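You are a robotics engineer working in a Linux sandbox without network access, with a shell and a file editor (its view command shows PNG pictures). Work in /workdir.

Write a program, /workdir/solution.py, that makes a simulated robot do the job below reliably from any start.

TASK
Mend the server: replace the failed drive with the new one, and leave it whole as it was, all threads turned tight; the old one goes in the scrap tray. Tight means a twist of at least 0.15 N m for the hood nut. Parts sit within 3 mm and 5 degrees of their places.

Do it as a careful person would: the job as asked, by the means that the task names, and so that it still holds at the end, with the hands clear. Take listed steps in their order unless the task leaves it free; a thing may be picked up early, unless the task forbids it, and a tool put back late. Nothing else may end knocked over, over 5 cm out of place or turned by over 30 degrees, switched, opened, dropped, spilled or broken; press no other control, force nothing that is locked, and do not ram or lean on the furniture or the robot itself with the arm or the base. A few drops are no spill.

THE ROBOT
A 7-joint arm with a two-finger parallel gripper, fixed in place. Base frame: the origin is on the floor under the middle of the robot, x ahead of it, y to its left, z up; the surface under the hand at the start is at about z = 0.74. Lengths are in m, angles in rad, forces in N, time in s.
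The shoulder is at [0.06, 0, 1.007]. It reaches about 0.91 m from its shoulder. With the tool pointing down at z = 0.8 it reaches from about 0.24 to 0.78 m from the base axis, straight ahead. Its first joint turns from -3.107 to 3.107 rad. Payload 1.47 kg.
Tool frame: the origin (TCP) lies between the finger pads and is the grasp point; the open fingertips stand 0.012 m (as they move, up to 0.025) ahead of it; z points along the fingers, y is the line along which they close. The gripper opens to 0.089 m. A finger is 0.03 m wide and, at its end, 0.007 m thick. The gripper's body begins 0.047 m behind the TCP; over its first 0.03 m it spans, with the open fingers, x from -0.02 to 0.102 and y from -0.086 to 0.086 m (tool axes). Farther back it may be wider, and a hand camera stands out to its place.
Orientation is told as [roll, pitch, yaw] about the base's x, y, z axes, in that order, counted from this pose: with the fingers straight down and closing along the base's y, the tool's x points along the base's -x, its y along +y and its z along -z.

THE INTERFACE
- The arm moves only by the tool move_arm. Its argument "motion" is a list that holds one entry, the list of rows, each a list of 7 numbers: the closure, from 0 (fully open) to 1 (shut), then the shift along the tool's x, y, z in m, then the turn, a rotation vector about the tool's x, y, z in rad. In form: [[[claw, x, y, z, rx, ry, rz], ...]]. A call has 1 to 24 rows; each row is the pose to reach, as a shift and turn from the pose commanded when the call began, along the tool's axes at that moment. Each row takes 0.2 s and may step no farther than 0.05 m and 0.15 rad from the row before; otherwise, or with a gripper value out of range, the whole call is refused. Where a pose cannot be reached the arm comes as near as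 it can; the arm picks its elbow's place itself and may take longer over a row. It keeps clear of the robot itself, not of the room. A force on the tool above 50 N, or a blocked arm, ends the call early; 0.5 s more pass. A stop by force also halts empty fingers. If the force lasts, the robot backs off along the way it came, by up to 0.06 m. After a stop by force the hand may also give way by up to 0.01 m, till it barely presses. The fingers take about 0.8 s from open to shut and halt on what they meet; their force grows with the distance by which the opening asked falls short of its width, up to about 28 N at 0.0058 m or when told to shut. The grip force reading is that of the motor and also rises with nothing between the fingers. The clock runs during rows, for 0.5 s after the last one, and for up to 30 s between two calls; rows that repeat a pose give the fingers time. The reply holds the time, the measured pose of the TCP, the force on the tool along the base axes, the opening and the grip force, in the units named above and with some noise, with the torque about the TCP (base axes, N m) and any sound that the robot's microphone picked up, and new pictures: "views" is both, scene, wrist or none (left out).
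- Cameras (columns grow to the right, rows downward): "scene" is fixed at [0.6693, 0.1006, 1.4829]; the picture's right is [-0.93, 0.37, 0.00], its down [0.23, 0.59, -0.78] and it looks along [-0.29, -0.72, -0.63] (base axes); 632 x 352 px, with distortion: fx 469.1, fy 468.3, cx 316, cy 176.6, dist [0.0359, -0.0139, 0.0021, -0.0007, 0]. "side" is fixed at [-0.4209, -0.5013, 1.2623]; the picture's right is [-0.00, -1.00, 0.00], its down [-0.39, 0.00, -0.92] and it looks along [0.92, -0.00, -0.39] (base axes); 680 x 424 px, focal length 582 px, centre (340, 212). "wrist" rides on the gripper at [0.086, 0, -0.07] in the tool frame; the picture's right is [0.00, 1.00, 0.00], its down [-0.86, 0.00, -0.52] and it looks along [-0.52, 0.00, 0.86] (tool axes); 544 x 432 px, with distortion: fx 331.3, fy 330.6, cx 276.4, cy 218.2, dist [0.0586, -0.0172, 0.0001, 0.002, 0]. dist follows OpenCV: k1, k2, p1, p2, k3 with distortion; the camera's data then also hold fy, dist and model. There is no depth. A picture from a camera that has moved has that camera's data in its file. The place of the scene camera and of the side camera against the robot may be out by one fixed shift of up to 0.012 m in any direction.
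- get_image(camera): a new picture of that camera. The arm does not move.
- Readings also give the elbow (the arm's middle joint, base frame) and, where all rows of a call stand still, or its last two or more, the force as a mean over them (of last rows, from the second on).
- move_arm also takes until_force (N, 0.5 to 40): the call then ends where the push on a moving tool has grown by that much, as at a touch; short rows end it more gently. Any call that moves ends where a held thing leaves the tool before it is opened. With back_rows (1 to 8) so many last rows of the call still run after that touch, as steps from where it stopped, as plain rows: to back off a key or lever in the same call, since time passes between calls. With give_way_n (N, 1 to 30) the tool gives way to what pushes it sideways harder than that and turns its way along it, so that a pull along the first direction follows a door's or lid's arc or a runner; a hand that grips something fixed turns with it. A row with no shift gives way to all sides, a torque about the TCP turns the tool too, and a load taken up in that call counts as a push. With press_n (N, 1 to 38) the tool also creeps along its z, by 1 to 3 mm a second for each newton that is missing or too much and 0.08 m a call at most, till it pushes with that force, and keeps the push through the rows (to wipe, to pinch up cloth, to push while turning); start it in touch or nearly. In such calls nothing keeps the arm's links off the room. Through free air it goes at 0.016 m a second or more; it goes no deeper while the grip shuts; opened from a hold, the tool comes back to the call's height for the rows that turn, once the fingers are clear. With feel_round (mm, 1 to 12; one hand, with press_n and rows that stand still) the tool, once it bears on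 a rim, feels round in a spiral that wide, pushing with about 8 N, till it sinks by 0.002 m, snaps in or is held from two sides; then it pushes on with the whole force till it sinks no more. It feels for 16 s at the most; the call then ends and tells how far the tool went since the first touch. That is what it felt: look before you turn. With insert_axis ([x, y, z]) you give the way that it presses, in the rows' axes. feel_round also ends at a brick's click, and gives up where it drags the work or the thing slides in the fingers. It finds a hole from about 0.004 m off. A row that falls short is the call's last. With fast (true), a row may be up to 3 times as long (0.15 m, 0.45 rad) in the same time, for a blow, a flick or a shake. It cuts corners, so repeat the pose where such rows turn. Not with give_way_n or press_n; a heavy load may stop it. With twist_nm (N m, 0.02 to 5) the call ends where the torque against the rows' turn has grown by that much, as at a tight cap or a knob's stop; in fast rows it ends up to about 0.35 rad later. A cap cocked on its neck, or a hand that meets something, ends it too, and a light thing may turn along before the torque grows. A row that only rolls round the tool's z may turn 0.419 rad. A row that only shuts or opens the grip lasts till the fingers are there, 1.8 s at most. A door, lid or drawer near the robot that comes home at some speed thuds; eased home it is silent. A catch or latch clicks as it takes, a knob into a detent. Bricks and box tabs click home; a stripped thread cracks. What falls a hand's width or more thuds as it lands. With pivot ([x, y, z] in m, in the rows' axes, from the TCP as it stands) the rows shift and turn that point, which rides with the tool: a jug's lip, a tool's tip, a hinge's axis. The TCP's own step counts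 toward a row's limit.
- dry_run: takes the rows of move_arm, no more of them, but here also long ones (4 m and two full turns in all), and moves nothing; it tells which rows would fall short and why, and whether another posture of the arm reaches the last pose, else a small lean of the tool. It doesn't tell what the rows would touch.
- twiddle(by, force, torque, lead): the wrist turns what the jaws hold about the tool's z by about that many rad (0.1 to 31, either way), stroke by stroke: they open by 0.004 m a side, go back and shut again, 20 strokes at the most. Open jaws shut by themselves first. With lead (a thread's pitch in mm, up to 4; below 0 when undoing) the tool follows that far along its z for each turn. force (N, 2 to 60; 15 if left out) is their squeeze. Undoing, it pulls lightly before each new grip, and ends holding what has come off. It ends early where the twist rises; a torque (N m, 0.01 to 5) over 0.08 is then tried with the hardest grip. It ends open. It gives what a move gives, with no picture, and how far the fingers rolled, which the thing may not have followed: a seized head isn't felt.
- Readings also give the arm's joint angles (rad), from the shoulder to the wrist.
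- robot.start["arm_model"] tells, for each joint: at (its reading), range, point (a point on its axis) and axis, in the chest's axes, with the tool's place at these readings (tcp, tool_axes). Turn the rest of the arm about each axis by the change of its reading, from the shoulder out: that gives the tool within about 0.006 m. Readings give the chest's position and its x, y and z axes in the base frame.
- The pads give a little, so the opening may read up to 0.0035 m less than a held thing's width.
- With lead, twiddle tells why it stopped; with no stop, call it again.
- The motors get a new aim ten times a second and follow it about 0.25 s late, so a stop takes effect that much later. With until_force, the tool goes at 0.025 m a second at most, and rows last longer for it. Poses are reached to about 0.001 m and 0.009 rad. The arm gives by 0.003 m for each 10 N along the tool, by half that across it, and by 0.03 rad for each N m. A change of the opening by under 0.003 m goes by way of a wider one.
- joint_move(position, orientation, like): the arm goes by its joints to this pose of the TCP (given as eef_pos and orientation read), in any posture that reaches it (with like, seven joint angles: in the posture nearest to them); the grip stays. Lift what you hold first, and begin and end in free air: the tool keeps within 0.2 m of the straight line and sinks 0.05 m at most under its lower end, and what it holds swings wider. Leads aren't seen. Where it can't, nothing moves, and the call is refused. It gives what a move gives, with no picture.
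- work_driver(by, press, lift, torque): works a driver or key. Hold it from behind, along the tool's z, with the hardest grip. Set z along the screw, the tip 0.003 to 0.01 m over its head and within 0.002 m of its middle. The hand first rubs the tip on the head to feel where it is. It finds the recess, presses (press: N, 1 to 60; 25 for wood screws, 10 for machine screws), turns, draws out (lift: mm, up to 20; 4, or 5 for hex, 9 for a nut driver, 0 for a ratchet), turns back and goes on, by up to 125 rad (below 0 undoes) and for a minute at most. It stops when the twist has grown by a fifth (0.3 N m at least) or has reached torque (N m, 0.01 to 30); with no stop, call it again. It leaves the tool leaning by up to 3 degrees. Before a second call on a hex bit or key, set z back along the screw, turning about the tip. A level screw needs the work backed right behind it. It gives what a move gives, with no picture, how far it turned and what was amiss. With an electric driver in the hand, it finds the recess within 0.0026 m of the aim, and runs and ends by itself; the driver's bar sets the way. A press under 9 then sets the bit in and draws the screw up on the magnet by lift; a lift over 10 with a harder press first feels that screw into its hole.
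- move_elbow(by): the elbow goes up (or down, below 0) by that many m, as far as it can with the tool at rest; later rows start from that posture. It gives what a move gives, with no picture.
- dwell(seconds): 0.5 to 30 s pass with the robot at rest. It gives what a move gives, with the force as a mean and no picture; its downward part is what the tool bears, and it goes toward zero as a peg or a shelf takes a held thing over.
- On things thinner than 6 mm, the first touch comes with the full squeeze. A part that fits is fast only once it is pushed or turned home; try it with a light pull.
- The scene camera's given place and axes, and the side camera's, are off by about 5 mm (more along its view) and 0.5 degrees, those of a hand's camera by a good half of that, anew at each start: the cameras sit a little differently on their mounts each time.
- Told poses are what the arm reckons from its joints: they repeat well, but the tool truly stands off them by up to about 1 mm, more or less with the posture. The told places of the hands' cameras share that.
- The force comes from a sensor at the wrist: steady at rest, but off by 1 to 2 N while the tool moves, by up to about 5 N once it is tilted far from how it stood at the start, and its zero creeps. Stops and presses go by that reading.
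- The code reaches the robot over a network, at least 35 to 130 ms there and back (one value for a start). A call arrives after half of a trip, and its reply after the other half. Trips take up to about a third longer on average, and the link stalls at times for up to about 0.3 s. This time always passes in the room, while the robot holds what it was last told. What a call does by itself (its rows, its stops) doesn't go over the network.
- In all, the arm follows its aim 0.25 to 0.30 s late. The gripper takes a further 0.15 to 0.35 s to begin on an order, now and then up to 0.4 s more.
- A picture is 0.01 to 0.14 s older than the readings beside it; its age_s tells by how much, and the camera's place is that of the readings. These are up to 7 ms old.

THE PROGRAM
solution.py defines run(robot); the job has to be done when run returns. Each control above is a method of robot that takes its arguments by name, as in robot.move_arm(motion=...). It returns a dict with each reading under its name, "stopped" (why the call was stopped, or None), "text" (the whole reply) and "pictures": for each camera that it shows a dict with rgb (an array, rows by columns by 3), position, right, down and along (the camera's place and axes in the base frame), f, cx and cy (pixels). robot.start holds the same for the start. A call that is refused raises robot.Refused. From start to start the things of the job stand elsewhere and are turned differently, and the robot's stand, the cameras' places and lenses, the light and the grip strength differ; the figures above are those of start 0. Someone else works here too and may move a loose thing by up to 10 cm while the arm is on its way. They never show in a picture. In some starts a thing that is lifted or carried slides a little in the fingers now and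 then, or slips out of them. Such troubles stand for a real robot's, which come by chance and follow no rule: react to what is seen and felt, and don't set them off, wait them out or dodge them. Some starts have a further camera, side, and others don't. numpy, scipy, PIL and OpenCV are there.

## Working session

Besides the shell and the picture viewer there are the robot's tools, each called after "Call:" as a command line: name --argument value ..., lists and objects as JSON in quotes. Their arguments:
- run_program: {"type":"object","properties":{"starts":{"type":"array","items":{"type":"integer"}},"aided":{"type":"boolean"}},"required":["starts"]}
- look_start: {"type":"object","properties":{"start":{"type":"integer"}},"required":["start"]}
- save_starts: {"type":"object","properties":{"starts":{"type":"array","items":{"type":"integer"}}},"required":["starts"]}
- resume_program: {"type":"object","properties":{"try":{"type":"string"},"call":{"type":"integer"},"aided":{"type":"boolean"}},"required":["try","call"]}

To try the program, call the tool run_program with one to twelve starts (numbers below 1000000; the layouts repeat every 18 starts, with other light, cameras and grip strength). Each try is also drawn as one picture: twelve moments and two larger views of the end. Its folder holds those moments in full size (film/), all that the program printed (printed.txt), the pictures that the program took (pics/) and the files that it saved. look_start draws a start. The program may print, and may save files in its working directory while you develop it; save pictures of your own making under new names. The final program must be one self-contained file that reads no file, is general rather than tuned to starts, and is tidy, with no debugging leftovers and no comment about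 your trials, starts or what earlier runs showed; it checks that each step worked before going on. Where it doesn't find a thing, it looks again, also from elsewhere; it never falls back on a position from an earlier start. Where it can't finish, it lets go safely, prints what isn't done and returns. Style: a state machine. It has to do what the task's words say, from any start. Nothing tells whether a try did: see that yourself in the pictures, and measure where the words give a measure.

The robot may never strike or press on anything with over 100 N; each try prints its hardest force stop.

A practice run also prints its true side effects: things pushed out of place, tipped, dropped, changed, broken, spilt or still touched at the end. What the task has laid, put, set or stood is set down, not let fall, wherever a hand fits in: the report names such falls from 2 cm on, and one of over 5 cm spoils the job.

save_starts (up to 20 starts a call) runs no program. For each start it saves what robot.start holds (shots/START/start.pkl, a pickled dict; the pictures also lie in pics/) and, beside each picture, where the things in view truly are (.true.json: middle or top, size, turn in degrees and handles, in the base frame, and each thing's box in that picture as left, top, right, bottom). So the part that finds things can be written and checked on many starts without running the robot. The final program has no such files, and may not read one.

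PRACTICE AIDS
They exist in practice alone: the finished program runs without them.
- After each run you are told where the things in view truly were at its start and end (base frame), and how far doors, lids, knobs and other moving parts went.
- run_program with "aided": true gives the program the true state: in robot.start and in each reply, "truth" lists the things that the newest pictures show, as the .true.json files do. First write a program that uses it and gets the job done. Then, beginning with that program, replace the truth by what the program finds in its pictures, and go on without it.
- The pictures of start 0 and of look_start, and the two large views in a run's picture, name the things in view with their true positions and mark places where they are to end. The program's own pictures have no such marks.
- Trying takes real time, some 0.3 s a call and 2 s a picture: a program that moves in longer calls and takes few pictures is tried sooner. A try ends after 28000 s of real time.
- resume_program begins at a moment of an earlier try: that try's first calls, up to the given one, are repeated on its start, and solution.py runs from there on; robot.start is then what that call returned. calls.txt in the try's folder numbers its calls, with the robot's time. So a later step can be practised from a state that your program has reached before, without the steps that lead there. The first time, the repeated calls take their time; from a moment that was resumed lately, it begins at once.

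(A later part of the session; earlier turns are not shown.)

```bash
        if self.arm.go(above) or (above.p[2] > target.p[2] + 0.001 and self.arm.go(target)):
            raise Setback("the arm was stopped on its way")

    def crowding(self, part, pose, grip):
        """How little room the open hand has at a grip on a part: 0 for plenty, inf for none."""
        tool = pose @ grip.tool
        total = self.arm.strain(tool)
        if total > 1:
            return math.inf
        fingers, body = hand_points(grip.opening)
        for place, blocks in [(pose, part.blocks), (self.server @ LEAFLET, LEAFLET_BLOCKS),
                              *self.obstacles(part)]:
            for points, least, plenty in ((fingers, 0.0005, 0.005), (body, 0.004, 0.016)):
                gap = gaps((place.inverse() @ tool)(points), blocks).min()
                if gap < least:
                    return math.inf
                total += max(0, 1 - gap / plenty) * (place is not pose)
        return total

    def roomy(self, part, pose, grips):
        """The grips on a part for which there is room, each with its crowding. Earlier ones
        count as a little better, and the more went wrong, the more is left to chance."""
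        chance = 0.1 * sum(self.setbacks[state] for state in DETOUR)
        costs = [self.crowding(part, pose, grip) + k / len(grips) / 2 + chance * self.random.random()
                 for k, grip in enumerate(grips)]
        return [(costs[k], grips[k]) for k in np.argsort(costs) if costs[k] < math.inf]

    def plan_move(self, part, pose, spots, moves):
        """A grip, and a pose on the board to set the part down in, such that after so many
        moves it can be taken as the job needs; with no number, any move. None if there is none."""
        grips = self.roomy(part, pose, part.grips_at(pose))[:40]
        for spot, side in product(spots, part.sides):
            targets = [part.resting_at(spot @ at(0, 0, 0, k * math.pi / 6), side) for k in range(12)]
            if moves == 1:
                targets = [target for target in targets if self.roomy(part, target, part.grips)]
            options = [min(((cost + self.crowding(part, target.raised(0.008), grip), grip, target)
                            for cost, grip in grips), key=first, default=(math.inf,))
                       for target in targets]
            for cost, *move in sorted(options, key=first)[:6]:
                if cost < math.inf and (moves != 2 or self.plan_move(part, move[1], [spot], 1)):
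                    return move

    # -- looking

    def look_at(self, pose, distance, tilt=0.45, roll=0.0):
        """Looks down on a pose, at the nearest tilt at which the arm is at ease."""
        tilts = sorted(np.arange(0, 0.95, 0.05), key=lambda other: abs(other - tilt))
        stances = [self.camera.aimed_at(pose.p, distance, self.server.yaw + FACING, other, roll)
                   for other in tilts]
        self.travel(min(stances, key=lambda stance: max(
            self.arm.strain(stance), (0.38 - np.linalg.norm(stance(WRIST)[:2])) / 0.1)))
        return self.camera.look()

    def search_level(self, thing, place):
        """Looks for an upright thing on the level of a place, also from other sides."""
        for x, y, distance in ((0, 0, 0.3), (-0.1, -0.05, 0.36), (0.1, -0.05, 0.36)):
            view = self.look_at(Pose(place.p + self.server.R @ (x, y, 0)), distance)
            pose = view.locate(thing, place, 0.2)
            if pose:
                return pose
        raise Setback(f"the {thing.name} isn't to be seen")

    def search_bench(self, part, place):
        """Looks over the bench for a part's mark, starting at a place, and at each from 3 sides."""
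        def distance(point):
            return np.linalg.norm((point - place.p)[:2])

        def paints_in(view):
            view.screens += self.obstacles(part)
            return view.paints(self.board_shade, covers)

        covers = [(pose, TAB + [[0], [0.004]]) for pose in self.good_drives if part is NEW_DRIVE]
        tried = []
        self.arm.open(FULL_OPENING)
        for lookout in sorted((self.board @ pose for pose in LOOKOUTS), key=lambda at: distance(at.p)):
            view = self.look_at(lookout, 0.36)
            seen = marks([view], [paints_in(view)], part, lookout, 0.2, (0, 0.001))
            for point in sorted(seen[:3], key=distance):
                if self.server.inverse()(point)[1] > 0.24 or any(
                        np.linalg.norm(point - other) < 0.04 for other in tried):
                    continue
                tried.append(point)
                views = [self.look_at(Pose(point), 0.34, tilt, roll)
                         for tilt, roll in ((0.3, -0.35), (0.75, 0), (0.3, 0.35))] + [view]
                paints = [paints_in(view) for view in views]
                for mark in marks(views, paints, part, Pose(point), 0.08, (-0.06, 0.2))[:1]:
                    pose = resting_pose(views, paints, part, mark, self.board, self.obstacles(part))
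                    if pose:
                        return pose
        raise Setback(f"the {part.name} isn't to be seen")

    def find(self, thing):
        """Where a thing is; a lost one is searched for."""
        if thing in self.lost:
            search = self.search_bench if isinstance(thing, Part) else self.search_level
            self.places[thing] = search(thing, self.places[thing])
            self.lost.remove(thing)
        return self.places[thing]

    def confirm(self, thing, within):
        """Sees that an upright thing is within so much of its known place; gives the view."""
        view, place = self.camera.look(), self.places[thing]
        pose = view.locate(thing, place, 0.11, turn=0.5)
        if not pose:
            self.lost.add(thing)
            raise Setback(f"the {thing.name} isn't where it should be")
        self.places[thing] = pose
        if np.linalg.norm(pose.p - place.p) > within:
            raise Setback(f"the {thing.name} has moved")
        return view

''')
B.between("    def find_spot(self","    # -- the states",'''    def find_spots(self, part, radius):
        wish = self.board @ at(*part.spot, 0)
        for distance in (0.36, 0.45):
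            view = self.look_at(wish, distance)
            spots = view.free_spots(wish, radius, (self.find(part), part.blocks))
            if spots:
                return spots
        raise Setback("there is no free place on the board")

    def held_pose(self):
        return self.arm.pose @ self.held

    def see_held(self):
        """Measures how the held part has slid or swung in the fingers, and gives its pose."""
        view, fits = self.camera.look(), []
        pivot = at(*view.tool((0, 0, 0.015)), view.tool.yaw)
        lever = pivot.inverse() @ view.tool @ self.held
        for swing in sorted(np.arange(-0.8, 0.81, 0.1), key=abs):
            fits += [fit([view], self.part.whole, pivot.nudged((0, 0, -slide, 0, swing, 0)) @ lever,
                         self.part.play, pivot=pivot) for slide in (0, 0.004, 0.008, 0.012)]
            pose, share = max(fits, key=lambda found: found[1])
            if share > 0.7 or self.part.play is SLID:
                break
        if share > 0.55:
            self.held = view.tool.inverse() @ pose
        return self.held_pose()

    def stands_on_board(self, part):
        rest = part.resting_at(self.board, UPRIGHT)
        return is_upright(self.find(part)) and abs(self.find(part).p[2] - rest.p[2]) < 0.0025

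    def lies_in_tray(self, part):
        points = (self.find(TRAY).inverse() @ self.find(part))(part.points)
        return (np.abs(points[:, :2]) < TRAY_HALF).all() and points[:, 2].max() < 0.005

    # -- handling

    def reach_for(self, part, grip=None):
        """Brings the open fingers round a part: in a given grip, or in the one for the job that
        has the most room. A part that stands upright is measured again on the way."""
        self.put_back()
        pose = self.find(part)
        measure = not grip and is_upright(pose) and part is not OLD_DRIVE
        if not grip:
            grips = self.roomy(part, pose, part.grips)
            if not grips:
                raise Awkward(part)
            grip = grips[0][1]
        self.rise()
        self.arm.open(grip.opening)
        self.travel(backed_off(pose @ grip.tool, 0.07))
        views = [self.confirm(part, 0.012)] if measure else []
        self.arm.go(backed_off(self.places[part] @ grip.tool, 0.06))
        self.part, self.grip = part, grip
        self.held = grip.tool.inverse()
        self.arm.ease_down(self.places[part] @ grip.tool)
        if measure:
            views.append(self.confirm(part, 0.003))
            self.places[part] = fit(views, part.model, self.places[part], AT_ANY_LEVEL)[0]
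        self.held = self.arm.pose.inverse() @ self.places[part]

    def lift(self, step):
        """Closes the fingers on the part, eases it out of its seat and lifts it clear."""
        self.arm.grip(self.grip.width)
        self.arm.go(backed_off(self.arm.aim, 0.01), 0.003)
        self.rise(step)

    def let_go(self, clearance=0.015):
        self.places[self.part], self.part = self.held_pose(), None
        self.arm.open(min(self.grip.width + clearance, FULL_OPENING))

    def note_loss(self):
        """The part that the hand was after isn't in it, and so has to be searched for."""
        if self.part:
            self.lost.add(self.part)
            self.let_go()

    def set_down(self, target):
        """Sets the held part on the board."""
        self.travel(target.raised(0.05) @ self.held.inverse())
        self.see_held()
        self.arm.feel(target.raised(0.012) @ self.held.inverse(), step=0.005)
        self.arm.feel(target.raised(-0.006) @ self.held.inverse(), step=0.002)
        if self.see_held().p[2] - target.p[2] > 0.012:
            raise Setback(f"the {self.part.name} doesn't reach the board")
        part = self.part
        self.let_go()
        self.rise()
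        self.places[part] = target

    def park(self):
        """Puts the held part aside, and sees that it stands there."""
        part, held = self.part, Grip(self.held.inverse(), self.grip.width)
        self.set_down(min(self.targets, key=lambda target: self.crowding(part, target, held)))
        self.confirm(part, 0.11)

    def seat(self, target, catch, force):
        """Lowers the held part into its place, at whose mouth it may catch that high above."""
        self.arm.ease_down(target.raised(catch + 0.002) @ self.held.inverse())
        self.arm.feel(target.raised(-0.006) @ self.held.inverse(), force, step=0.002)
        if self.see_held().p[2] - target.p[2] > catch / 2:
            self.arm.feel_round(10)
            if self.see_held().p[2] - target.p[2] > catch / 2:
                raise Setback(f"the {self.part.name} doesn't go into its place")

    def take_nut(self):
        """Takes the nut, turning it off the stud if it is on it."""
        self.reach_for(NUT)
        axis = self.places[NUT].p[:2]
        if np.linalg.norm(axis - self.stud.p[:2]) < 0.005:
            for _ in range(6):
                if "come off" in self.arm.twiddle(-1):
                    break
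                self.arm.go(hand((*axis, self.arm.pose.p[2]), self.arm.pose.yaw))
            else:
                raise Setback("the nut doesn't come off")
            self.held = self.grip.tool.inverse()
            self.places[NUT] = self.held_pose()
        self.lift(0.012)

    def put_back(self):
        """Puts what the hand still holds back where it came from."""
        if self.part:
            target = self.places[self.part] @ self.held.inverse()
            self.travel(target.at_height(self.clear_height(target)))
            self.arm.feel(target.raised(-0.003))
            self.note_loss()

    def withdraw(self):
        """Frees the hand and takes it clear."""
        for action in (self.put_back, self.note_loss, lambda: self.server and self.arm.go(
                self.arm.aim.at_height(max(self.arm.aim.p[2], self.clear_height() + 0.08)))):
            try:
                action()
            except (Setback, self.robot.Refused) as trouble:
                print(f"Trying to take the hand clear: {trouble}")

''')
B.between("        self.places = {NUT: self.stud","    def start_nut(self):",'''        self.places = {NUT: self.stud.raised(NUT_HEIGHT), HOOD: self.server}

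    def survey(self):
        self.stand = self.search_level(NEW_DRIVE, self.board @ at(0.18, 0, DRIVE_LENGTH))
        self.places[NEW_DRIVE] = self.stand
        self.places[TRAY] = self.search_level(TRAY, self.board @ at(0.27, 0, TRAY_HEIGHT))
        view = self.look_at(self.board @ at(*NUT.spot, 0), 0.36)
        points = self.board(grid(0.4, 0.16) - (0, 0.02, 0))
        self.board_shade = np.median(shade(view.colours(points)[view.shows(points)]), 0)

    def unscrew_nut(self):
        if self.stands_on_board(NUT):
            return "lift_hood"
        self.targets = [NUT.resting_at(spot @ at(0, 0, 0, k * math.pi / 6), UPRIGHT)
                        for spot in self.find_spots(NUT, 0.035)
                        for k in sorted(range(-5, 7), key=abs)]
        self.take_nut()

    def park_nut(self):
        self.park()

    def lift_hood(self):
        if self.stands_on_board(HOOD):
            return "pull_old_drive"
        self.targets = [HOOD.resting_at(spot, UPRIGHT) for spot in self.find_spots(HOOD, 0.1)]
        self.reach_for(HOOD)
        self.lift(0.01)

    def park_hood(self):
        self.park()

    def pull_old_drive(self):
        if not self.bay:
            view = self.find_open_server()
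            failed = [bay for bay in BAYS if is_red(view, self.server @ bay)]
            if len(failed) != 1:
                raise Setback("no drive has the red tab of a failed one")
            self.bay = failed[0]
            self.places[OLD_DRIVE] = self.server @ self.bay
        if self.lies_in_tray(OLD_DRIVE):
            return "fetch_new_drive"
        self.reach_for(OLD_DRIVE)
        self.lift(0.01)

    def scrap_old_drive(self):
        """Sets the drive's foot on the tray's floor, then lowers its tab."""
        self.see_held()
        place = self.find(TRAY)
        if (place.R.T @ place.p)[1] < 0:
            place = place @ at(0, 0, 0, math.pi)
        floor = place @ at(0, 0, TRAY_WALL - TRAY_HEIGHT)
        turn = hand((0, 0, 0), place.yaw + FACING, math.radians(48))

        def above(height, held):
            return Pose(floor((0, 0.066, height)) - (turn @ held)(FOOT), turn.R)

        self.travel(above(0.09, self.held))
        self.see_held()
        self.confirm(TRAY, 0.004)
        self.arm.feel(above(0.02, self.held), 3, 0.005)
        self.arm.feel(above(0.006, self.held), 3, 0.002)
        if self.held_pose()(FOOT)[2] - floor.p[2] > 0.02:
            raise Setback("the drive doesn't reach the tray's floor")
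        self.held = self.grip.tool.inverse()
        self.arm.feel(above(-0.003, self.held), 4, 0.003)
        self.let_go()
        self.arm.go(self.arm.aim.nudged((0, 0, -0.05, 0, 0, 0)).raised(0.05), 0.015)
        flat = levelled(self.places[OLD_DRIVE]).at_height(floor.p[2] + 0.0085)
        pose, share = fit([self.look_at(flat, 0.34)], OLD_DRIVE.whole, flat, ON_A_LEVEL, (20, 10, 5, 2))
        self.places[OLD_DRIVE] = pose
        if share < 0.6 or not self.lies_in_tray(OLD_DRIVE):
            self.lost |= {OLD_DRIVE, TRAY}
            raise Setback("the drive isn't seen to lie in the tray")

    def fetch_new_drive(self):
        offset = (self.server @ self.bay).nudge_to(self.find(NEW_DRIVE))
        if (np.abs(offset) < (0.005, 0.005, 0.02, 0.1, 0.1, 0.2)).all():
            return "press_new_drive"
        self.reach_for(NEW_DRIVE)
        self.lift(0.008)

    def insert_new_drive(self):
        catch = DRIVE_LENGTH - TAB_LEVEL + DECK_LEVEL
        target = self.server @ self.bay @ self.held.inverse()
        self.travel(target.at_height(self.clear_height(target)))
        self.see_held()
        self.server = self.camera.look().locate(OPEN_SERVER, self.server, 0.11) or self.server
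        target = self.server @ self.bay
        self.travel(target.raised(catch + 0.03) @ self.held.inverse())
        self.arm.feel(target.raised(catch + 0.008) @ self.held.inverse())
        self.arm.feel(target.raised(catch + 0.002) @ self.held.inverse())
        self.arm.feel(target.raised(0.006) @ self.held.inverse(), 5)
        if self.held_pose().p[2] - target.p[2] > 0.03:
            self.arm.feel_round(8)
            if self.held_pose().p[2] - target.p[2] > 0.03:
                raise Setback("the drive doesn't go into its bay")
        self.arm.go(self.arm.aim.raised(-0.014), 0.001, until_force=12)
        self.let_go(0.008)

    def press_new_drive(self):
        tab = self.server @ self.bay
        self.lost.add(NEW_DRIVE)
        self.rise()
        self.arm.open(0.0)
        press = tab @ hand((0, 0, fingertip(0)), FACING)
        self.travel(press.raised(0.03))
        self.arm.feel(press.raised(0.004))
        self.arm.go(press.raised(-0.008), 0.001, until_force=10)
        height = self.arm.pose.p[2] - press.p[2]
        self.rise()
        self.arm.open(0.03)
        view = self.find_open_server()
        if abs(height) > 0.004 or not is_green(view, self.server @ self.bay):
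            raise Setback("the new drive isn't level with the others")
        self.places[NEW_DRIVE] = self.server @ self.bay
        self.lost.remove(NEW_DRIVE)

    def fetch_hood(self):
        self.reach_for(HOOD)
        self.lift(0.015)

    def fit_hood(self):
        self.travel(self.server.raised(0.06) @ self.held.inverse())
        self.see_held()
        self.seat(self.server, 0.017, 5)
        self.let_go()
        self.rise()
        self.places[HOOD] = self.server
        self.confirm(HOOD, 0.003)

    def fetch_nut(self):
        self.take_nut()

''')
B.t=B.t.replace("NUT_GRIPS[0]","NUT.grips[0]")
B.between("    def tighten_nut(self):","\n\ndef run(robot)",'''    def tighten_nut(self):
        for _ in range(6):
            if "torque asked" in self.arm.twiddle(1, torque=TIGHTENING_TORQUE):
                break
            self.arm.go(hand((*self.tip.p[:2], self.server.p[2] + 0.03), self.arm.pose.yaw))
        else:
            raise Setback("the nut doesn't come tight")
        self.note_loss()
        self.travel(self.stud.raised(0.07) @ NUT.grips[0].tool)
        seated = self.tip.raised(NUT_HEIGHT - STUD_HEIGHT)
        pose = recognise([self.camera.look()], NUT, [seated], UP_AND_DOWN)
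        if not pose or abs(pose.p[2] - seated.p[2]) > 0.002:
            raise Setback("the nut isn't down on the hood")

    def lift_awkward_part(self):
        part = self.awkward
        self.put_back()
        spots = self.find_spots(part, np.ptp(part.points, axis=0).max() / 2 + 0.01)
        for moves in (1, 2, None):
            if move := self.plan_move(part, self.find(part), spots, moves):
                break
        else:
            self.lost.add(part)
            raise Setback(f"there is no room to grip the {part.name}")
        grip, *self.targets = move
        self.reach_for(part, grip)
        self.lift(0.01)

    def set_part_right(self):
        self.set_down(self.targets[0])
        self.lost.add(self.awkward)
''')
A.sub("def hand(p, yaw",'''def is_upright(pose):
    return pose.R[2, 2] > math.cos(0.01)


def hand(p, yaw''')
A.sub("def azimuth(point):","def first(row):\n    return row[0]\n\n\ndef azimuth(point):")
A.sub("        return max(fits, key=lambda found: found[0])\n","        return max(fits, key=first)\n")

Z.sub("list(STEPS) + ['withdraw']","list(STEPS) + list(DETOUR) + ['withdraw']")
Z.between("_held0 = Job.see_held","_cal0 = ",'''_held0 = Job.see_held
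def _held(self, *a):
    _FITS.clear(); P = _held0(self, *a)
    _log('   held', self.part.name, '%.2f' % max(f[1] for f in _FITS), _vec(self.server.inverse() @ P), 'slip', _vec(self.grip.tool @ self.held)); return P
Job.see_held = _held
_lift0 = Job.lift
def _lift(self, step):
    _log('   take', self.part.name, _vec(self.server.inverse() @ self.places[self.part]), 'w', self.grip.width, 'off', _vec(self.grip.tool @ self.held)); _lift0(self, step)
Job.lift = _lift
_TN = {'nut': ('hood nut', -0.009), 'hood': ('server hood', -0.01), 'failed drive': ('failed drive', -0.062), 'new drive': ('drive', -0.062)}
def _tilt(P): return round(math.degrees(math.acos(np.clip(P.R[2, 2], -1, 1))))
_rest0 = resting_pose
def resting_pose(views, paints, part, mark, *a):
    _FITS.clear(); P = _rest0(views, paints, part, mark, *a); S = _JOB[0].server; n, z = _TN[part.name]
    T = [t for x in _REC[-4:] for t in x[2].get('truth', []) if t['name'] == n]; c = mark if P is None else P((0, 0, z))
    T = sorted(T, key=lambda t: np.linalg.norm(t['centre'] - c))[:1]
    _log('   FOUND', part.name, 'NONE %.2f' % max([0] + [f[1] for f in _FITS]) if P is None else '%.2f tilt %d yaw %d' % ([f[1] for f in _FITS if f[0] is P][0], _tilt(P), math.degrees(wrap(P.yaw - S.yaw))), np.round(S.inverse()(c) * 1000).astype(int).tolist(),
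         *[('err', np.round((c - t['centre']) * 1000).astype(int).tolist(), 'true tilt', t.get('tilt', 0)) for t in T])
    _SNAP.append(dict(call=_JOB[0].robot.n, part=part.name, mark=mark, obstacles=[(p.p, p.R, b) for p, b in a[1]], shade=_JOB[0].board_shade)); _pk.dump(_SNAP, open('snap.pkl', 'wb'))
    return P
_SNAP = []
_plan0 = Job.plan_move
def _plan(self, part, pose, spots, moves):
    m = _plan0(self, part, pose, spots, moves); S = self.server
    def tl(P): T = S.inverse() @ P @ m[0].tool; return 'yaw %d tilt %d' % (math.degrees(T.yaw), math.degrees(math.asin(-T.R[2, 0])))
    if pose is self.places[part]: _log('   PLAN', moves, m and ('w', m[0].width, 'pick', tl(pose), 'place', tl(m[1]), _vec(S.inverse() @ m[1])))
    return m
Job.plan_move = _plan
''')
save()
t=open('tmp/inject.py').read().replace('job.thing','job.part'); open('tmp/inject.py','w').write(t)
E
./build.sh && python -m pyflakes solution.py 2>&1 | head
```

```text
1629 solution.py
python3.13: No module named pyflakes
```

```bash
cd /workdir; ls; wc -l src/*; cat build.sh; cat src/a_vision.py | head -420
```

```text
__pycache__
an1.py
build.sh
dev
ed.py
lg.sh
lib0.py
mont.py
pic.py
pics
runs
shots
solution.py
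src
start0
tmp
vis0.py
  810 src/a_vision.py
  740 src/b_job.py
   79 src/z_debug.py
 1629 total
#!/bin/sh
cd /workdir
if [ "$1" = final ]; then cat src/a_vision.py src/b_job.py > solution.py; else cat src/a_vision.py src/b_job.py src/z_debug.py $1 > solution.py; fi
python -m py_compile solution.py && wc -l solution.py
"""Swaps the failed drive of a server for the new one.

A thing is found by matching a model of its edges to a picture. Each model has its origin in
the middle of the thing's top, with z up. The server's frame is that of its seated hood: x runs
along it toward the nut and y from its front to its back. Lengths are in m, angles in rad.
"""
import math
from collections import Counter, namedtuple
from dataclasses import dataclass
from enum import IntEnum
from functools import cache, partial
from itertools import product

import cv2
import numpy as np
from scipy.ndimage import gaussian_filter1d, maximum_filter, minimum_filter
from scipy.spatial.transform import Rotation

UP = np.array([0.0, 0.0, 1.0])
RED, GREEN, BLUE = np.eye(3)
GREY = np.ones(3) / 3

# The robot
FINGERS_DOWN = np.diag([-1.0, 1.0, -1.0])
SHOULDER = np.array([0.06, 0.0, 1.007])
WRIST = (0, 0, -0.247)
FULL_OPENING = 0.089
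FACING = -math.pi / 2  # the hand's yaw against the server's, with the camera on the far side
TABLE_HEIGHT = 0.74

# The parts
BOARD_THICKNESS = 0.008
SERVER_HALF = (0.082, 0.052)
SERVER_HEIGHT = 0.142
HOOD_HEIGHT = 0.042
HANDLE_X = -0.004
STUD_X, STUD_HEIGHT = 0.06, 0.0128
NUT_RADIUS, NUT_HEIGHT, THREAD_LENGTH = 0.0126, 0.018, 0.006
KNURL_HEIGHT, BOSS_RADIUS = 0.0128, 0.008
BAYS_X = np.array([-0.06, -0.031, -0.002, 0.027])
TAB_LEVEL, DECK_LEVEL = -0.006, -0.038
DRIVE_LENGTH = 0.124
TRAY_HALF, TRAY_HEIGHT, TRAY_WALL = (0.058, 0.078), 0.028, 0.004
STAND_HEIGHT = 0.034


# ---------------------------------------------------------------- geometry

def rot(vector):
    return Rotation.from_rotvec(vector).as_matrix()


def unit(v):
    return v / np.maximum(np.linalg.norm(v, axis=-1, keepdims=True), 1e-12)


def wrap(angle):
    return (angle + math.pi) % math.tau - math.pi


def first(row):
    return row[0]


def azimuth(point):
    return math.atan2(point[1], point[0])


class Pose:
    """A place and a turn. Calling it maps points out of its frame, @ chains two poses."""

    def __init__(self, p, R=np.eye(3)):
        self.p, self.R = np.array(p, float), np.array(R, float)

    def __call__(self, points):
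        return np.asarray(points, float) @ self.R.T + self.p

    def __matmul__(self, other):
        return Pose(self(other.p), self.R @ other.R)

    def inverse(self):
        return Pose(-self.R.T @ self.p, self.R.T)

    def nudged(self, d):
        return self @ Pose(d[:3], rot(d[3:]))

    def nudge_to(self, other):
        step = self.inverse() @ other
        return np.r_[step.p, Rotation.from_matrix(step.R).as_rotvec()]

    def raised(self, height):
        return Pose(self.p + UP * height, self.R)

    def at_height(self, z):
        return self.raised(z - self.p[2])

    def upright(self):
        return at(*self.p, self.yaw)

    @property
    def yaw(self):
        return math.atan2(-self.R[0, 1], self.R[1, 1])


def at(x, y, z, yaw=0.0):
    """An upright pose."""
    return Pose((x, y, z), rot(UP * yaw))


def is_upright(pose):
    return pose.R[2, 2] > math.cos(0.01)


def hand(p, yaw, tilt=0.0):
    """A pose of the tool with the fingers down. A tilt above 0 raises the camera's side."""
    return Pose(p, rot(UP * yaw) @ rot((0, tilt, 0)) @ FINGERS_DOWN)


def fingertip(opening):
    """How far the fingertips stand ahead of the TCP; they move on an arc."""
    return math.sqrt(0.055 ** 2 - (opening / 2 - 0.009) ** 2) - 0.03


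def corner_at(corner, yaw, tilt, width):
    """The tool's pose that has the lower corner of the tilted fingertips at a point."""
    turn = hand((0, 0, 0), yaw, tilt)
    return Pose(corner - turn((-0.015 * np.sign(tilt), 0, fingertip(width))), turn.R)


def backed_off(tool, distance):
    """The tool drawn back as nearly upward as a thing between its fingers allows."""
    closing = tool.R[:, 1]
    return Pose(tool.p + distance * unit(UP - closing[2] * closing), tool.R)


def grid(half_x, half_y, z=0.0, spacing=0.01):
    xs, ys = (np.linspace(-h, h, 2 * math.ceil(h / spacing) + 1) for h in (half_x, half_y))
    return np.stack(np.broadcast_arrays(*np.meshgrid(xs, ys), z), -1)


def block(half_x, half_y, top, bottom, x=0.0, y=0.0):
    """A box as its centre and its half sizes."""
    return np.array([(x, y, (top + bottom) / 2), (half_x, half_y, abs(top - bottom) / 2)])


def walls(half, top, bottom, thickness):
    x, y = np.array(half) - thickness / 2
    return [wall for side in (-1, 1)
            for wall in (block(thickness / 2, half[1], top, bottom, x=side * x),
                         block(half[0], thickness / 2, top, bottom, y=side * y))]


def points_in(blocks):
    return np.vstack([(centre + grid(half[0], half[1], z)).reshape(-1, 3)
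                      for centre, half in blocks
                      for z in np.linspace(-half[2], half[2], math.ceil(half[2] / 0.005) + 1)])


def gaps(points, blocks):
    """How far each point is outside the nearest of the blocks."""
    return np.min([(np.abs(points - centre) - half).max(-1) for centre, half in blocks], 0)


def hidden(eye, points, blocks):
    """Which points any of the blocks hides from the eye."""
    rays = points - eye
    rays = np.where(np.abs(rays) < 1e-9, 1e-9, rays)
    ends = np.array([[(centre + side * half - eye) / rays for centre, half in blocks]
                     for side in (-1, 1)])
    near, far = ends.min(0).max(-1), ends.max(0).min(-1)
    return ((near < far) & (near < 0.99) & (far > 0)).any(0)


# ---------------------------------------------------------------- shapes

HOOD_SHELL = block(*SERVER_HALF, 0, -HOOD_HEIGHT)
HANDLE = block(0.025, 0.007, 0.022, 0, HANDLE_X)
HOOD_BLOCKS = [block(*SERVER_HALF, 0, -0.002), HANDLE, *walls(SERVER_HALF, 0, -HOOD_HEIGHT, 0.002)]
NUT_BLOCK = block(NUT_RADIUS, NUT_RADIUS, 0, -NUT_HEIGHT)
TAB = block(0.005, 0.01665, 0, -0.02, y=0.00335)
WHITE_TIP = block(0.0049, 0.0033, 0, -0.02, y=-0.0166)
CASE = block(0.0085, 0.038, -0.02, -0.12)
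LABELS = block(0.0085, 0.0341, -0.025, -0.114)
DRIVE_BLOCKS = [TAB, WHITE_TIP, CASE, block(0.006, 0.03, -0.12, -DRIVE_LENGTH)]
STAND_BLOCKS = walls((0.015, 0.045), STAND_HEIGHT - DRIVE_LENGTH, -DRIVE_LENGTH, 0.005)
TRAY_BLOCKS = [block(*TRAY_HALF, TRAY_WALL - TRAY_HEIGHT, -TRAY_HEIGHT),
               *walls(TRAY_HALF, 0, -TRAY_HEIGHT, TRAY_WALL)]
BENCH_BLOCKS = [block(0.42, 0.178, -SERVER_HEIGHT, -0.3, y=-0.02),
                block(0.7, 0.4, -SERVER_HEIGHT - BOARD_THICKNESS, -0.3)]
SERVER_BLOCKS = [*walls(SERVER_HALF, -HOOD_HEIGHT - 0.002, -SERVER_HEIGHT, 0.012),
                 block(0.021, 0.048, DECK_LEVEL, -SERVER_HEIGHT, 0.058),
                 block(0.006, 0.006, -0.004, DECK_LEVEL, STUD_X),
                 block(0.002, 0.002, STUD_HEIGHT, -0.004, STUD_X)]
LEAFLET = Pose((0, 0.175, -0.15), rot((-0.6, 0, 0)))  # it leans back behind the board
LEAFLET_BLOCKS = [block(0.35, 0.1, 0.33, 0, y=0.1)]


def finger_blocks(opening):
    y, z = opening / 2, fingertip(opening)
    return [part for side in (-1, 1)
            for part in (block(0.015, 0.004, z, z - 0.06, y=side * (y + 0.004)),
                         block(0.017, 0.012, z - 0.022, z - 0.08, y=side * (y + 0.02)))]


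@cache
def hand_points(opening):
    """Points in the fingers, and points in the gripper's body, the wrist and the camera."""
    body = [block(0.02, 0.05 + 0.4 * opening, -0.047, -0.08),
            block(0.05, 0.05, -0.08, -0.25, -0.008), block(0.02, 0.016, -0.062, -0.1, 0.085)]
    points = points_in(body)
    return points_in(finger_blocks(opening)), points[gaps(points, body) > -0.001]


# ---------------------------------------------------------------- edges
# A model gives the edges that show from an eye at a point of its frame, as rows of: a point,
# the edge's direction, the side that is brighter, and the mix of colours in which it is.

NO_EDGES = np.zeros((0, 12))


def line(a, b, bright, colour):
    a, b = np.array(a, float), np.array(b, float)
    n = max(4, int(np.linalg.norm(b - a) / 0.002))
    shares = np.arange(1, n + 1)[:, None] / (n + 1)
    return np.c_[a + shares * (b - a), np.tile([*unit(b - a), *bright, *colour], (n, 1))]


def circle(centre, radius, colour):
    angles = np.linspace(0, math.tau, 48, endpoint=False)
    out = np.c_[np.cos(angles), np.sin(angles), 0 * angles]
    return np.c_[centre + radius * out, np.cross(UP, out), -out, np.tile(colour, (48, 1))]


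def face(eye, box, colour, axis=None):
    """The rim of a box's face: the one across an axis, or else the one most toward the eye."""
    centre, half = box
    k = np.abs(eye - centre).argmax() if axis is None else axis
    middle = centre + np.sign(eye - centre) * half * np.eye(3)[k]
    u, v = np.delete(np.diag(half), k, 0)
    return np.vstack([line(middle + out - along, middle + out + along, -unit(out), colour)
                      for out, along in ((u, v), (-u, v), (v, u), (-v, u))])


def outline(eye, box, colour, crease=None):
    """The outline of a box, and the creases round its top."""
    (centre, half), axes, edges = box, np.eye(3), [NO_EDGES]
    for k, i, j in ((0, 1, 2), (1, 0, 2), (2, 0, 1)):
        for si, sj in ((1, 1), (-1, 1), (1, -1), (-1, -1)):
            middle = centre + si * half[i] * axes[i] + sj * half[j] * axes[j]
            ends = middle - half[k] * axes[k], middle + half[k] * axes[k]
            sees_i, sees_j = si * (eye - middle)[i] > 0, sj * (eye - middle)[j] > 0
            if sees_i != sees_j:
                edges.append(line(*ends, -si * axes[i] - sj * axes[j], colour))
            elif sees_i and crease is not None and j == 2 and sj > 0:
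                edges.append(line(*ends, -si * axes[i], crease))
    return np.vstack(edges)


def drum(eye, radius, top, bottom, colour, crease=None):
    """The outline of an upright cylinder, and the crease round its top."""
    edges = []
    for z, side in ((top, 1), (bottom, -1)):
        rim = circle((0, 0, z), radius, colour)
        sees_wall = (rim[:, 6:9] * (eye - rim[:, :3])).sum(1) < 0
        sees_end = side * (eye[2] - z) > 0
        if sees_end and side > 0 and crease is not None:
            edges.append(circle((0, 0, z), radius, crease)[sees_wall])
        rim[:, 8] = -side
        edges.append(rim[sees_wall != sees_end])
    if math.hypot(*eye[:2]) > radius:
        for side in (-1, 1):
            out = rot(UP * (azimuth(eye) + side * math.acos(radius / math.hypot(*eye[:2]))))[:, 0]
            edges.append(line(radius * out + UP * top, radius * out + UP * bottom, -out, colour))
    return np.vstack(edges)


def finger_edges(opening):
    z, y, edges = fingertip(opening) - 0.0011, opening / 2, []
    for side in (-1, 1):
        tip = [(0.015, side * (y + dy), z) for dy in (0.003, 0.0065)]
        flank = [(0.015, side * (y + 0.0075), z - dz) for dz in (0.001, 0.013)]
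        edges += [line(*tip, (0, 0, 1), GREY), line(*flank, (0, side, 0), GREY)]
    return np.vstack(edges)


def hood_top(eye):
    return face(eye, HOOD_SHELL, BLUE, 2)


def hood(eye):
    hole = circle((STUD_X, 0, 0), 0.0034, -BLUE)
    return np.vstack([face(eye, HOOD_SHELL, BLUE), hole if eye[2] > 0.03 else NO_EDGES])


def nut(eye):
    def clear_of(edges, radius, top, bottom):
        rays = edges[:, :3] + np.linspace(-0.03, 0.03, 61)[:, None, None] * unit(edges[:, :3] - eye)
        inside = (np.hypot(rays[..., 0], rays[..., 1]) < radius) & (rays[..., 2] < top - 0.0002)
        return edges[~(inside & (rays[..., 2] > bottom + 0.0002)).any(0)]

    knurl, boss = (NUT_RADIUS, 0, -KNURL_HEIGHT), (BOSS_RADIUS, -KNURL_HEIGHT, -NUT_HEIGHT)
    hole = circle((0, 0, 0 if eye[2] > 0 else -NUT_HEIGHT), 0.0032, -BLUE)
    return np.vstack([clear_of(drum(eye, *knurl, BLUE - RED, RED), *boss),
                      clear_of(drum(eye, *boss, BLUE - RED), *knurl),
                      hole if abs(unit(eye)[2]) > 0.6 else NO_EDGES])


def tab(colour, eye):
    edges = outline(eye, TAB, colour)
    return np.vstack([edges[edges[:, 1] > -0.0132], face(eye, WHITE_TIP, BLUE)])


def drive(colour, eye):
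    case, knob = outline(eye, CASE, -RED, BLUE), tab(colour, eye)
    label = face(eye, LABELS, GREY, 0) if abs(unit(eye - LABELS[0])[0]) > 0.35 else NO_EDGES
    return np.vstack([case[~hidden(eye, case[:, :3], [TAB, WHITE_TIP])], label,
                      knob[~hidden(eye, knob[:, :3], [CASE])]])


def open_server(eye):
    rim = face(eye, block(0.0818, 0.0523, -0.0435, -0.0435), -RED, 2)
    rim[(rim[:, 6:9] * (eye - rim[:, :3])).sum(1) < 0, 9:] = GREY
    collar = circle((STUD_X, 0, -0.004), 0.00665, GREY)
    tips = [face(eye, WHITE_TIP + [bay.p, (0, 0, 0)], BLUE, 2) for bay in BAYS]
    return np.vstack([rim, collar, *tips])


def stud_tip(eye):
    return circle((0, 0, 0), 0.0018, GREY)


def tray(eye):
    return face(eye, block(*TRAY_HALF, 0, 0), GREEN - BLUE, 2)


# ---------------------------------------------------------------- paints
# A shade is red and blue against green, and green: all as logarithms, less those of the work
# board. A thing's skin is rows of: a point, the area round it as a normal, and its paint.

SHADES = {"board": (0, 0, 0), "table": (-0.31, 0.32, -0.27), "yellow": (0, -0.62, 0.47),
          "dark grey": (-0.12, 0.15, -0.55), "pale grey": (-0.16, 0.19, 0.55),
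          "blue": (-0.5, 0.67, 0), "green": (-0.7, -0.18, -0.3), "red": (0.53, 0.14, -0.1)}
Paint = IntEnum("Paint", "dark pale grey blue green red", start=0)


def shade(colours):
    red, green, blue = np.moveaxis(np.log(colours + 8), -1, 0)
    return np.stack([red - green, blue - green, green], -1)


def box_skin(box, paint, spacing, axes=range(3)):
    (centre, half), rows = box, []
    for k in axes:
        counts = np.where(np.arange(3) == k, 1, np.ceil(2 * half / spacing)).astype(int)
        cells = (np.indices(counts).reshape(3, -1).T + 0.5) / counts * 2 - 1
        area = 4 * np.delete(half, k).prod() / len(cells)
        for normal in (np.eye(3)[k], -np.eye(3)[k]):
            rows += [(*centre + half * (cell + normal), *area * normal, paint) for cell in cells]
    return np.array(rows)


def drive_skin(paint):
    return np.vstack([box_skin(TAB, paint, 0.009), box_skin(WHITE_TIP, Paint.pale, 0.01),
                      box_skin(LABELS, Paint.pale, 0.016, [0]),
                      box_skin(CASE, Paint.dark, 0.014, [1, 2])])


def hood_skin():
    top = box_skin(HOOD_SHELL, Paint.pale, 0.02, [2])
    return np.vstack([top[top[:, 5] > 0], box_skin(HOOD_SHELL, Paint.grey, 0.02),
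                      box_skin(HANDLE, Paint.dark, 0.014)])


def has_handle(view, pose):
    handle = view.colours(pose(grid(0.015, 0.003, 0.018, 0.003) + (HANDLE_X, 0, 0)))
    return np.median(handle) < 0.75 * np.median(view.colours(pose(grid(0.07, 0.04))))


def has_nut(view, pose):
    return has_handle(view, pose) and is_blue(view, pose @ at(STUD_X, 0, NUT_HEIGHT))


def is_blue(view, pose):
    return view.tint(pose(grid(0.008, 0.008, -0.006, 0.004)), BLUE, RED) > 0.08


def is_green(view, pose):
    return view.tint(pose(grid(0.004, 0.014, 0, 0.002) + (0, 0.004, 0)), GREEN, RED) > 0.1


def is_red(view, pose):
    return view.tint(pose(grid(0.004, 0.014, 0, 0.002) + (0, 0.004, 0)), RED, GREEN) > 0.2


def has_tabs(view, pose):
    return sum(is_green(view, pose @ bay) for bay in BAYS) >= len(BAYS) - 1


def is_yellow(view, pose):
    return view.tint(pose(grid(0.05, 0.07, -0.02)), GREEN, BLUE) > 0.2


def any_colour(view, pose):
    return True


# ---------------------------------------------------------------- the things

BAYS = [at(x, 0, TAB_LEVEL) for x in BAYS_X]
X_AXIS, Y_AXIS, _ = np.eye(3)
UPRIGHT, UPSIDE_DOWN = np.eye(3), rot(math.pi * X_AXIS)
X_UP, X_DOWN, Y_UP, Y_DOWN = (rot(axis * math.pi / 2)
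                              for axis in (-Y_AXIS, Y_AXIS, X_AXIS, -X_AXIS))

# How far a fit may move a thing along and turn it about two level axes and the upright one.
ON_A_LEVEL = (0.005, 0.005, 0, 0, 0, 0.05)
AT_ANY_LEVEL = (0.005, 0.005, 0.005, 0, 0, 0.05)
ANY_WAY = (0.005, 0.005, 0.005, 0.05, 0.05, 0.05)
UP_AND_DOWN = (0, 0, 0.005, 0, 0, 0)
SLID = (0.0001, 0.0005, 0.005, 0, 0, 0)
```

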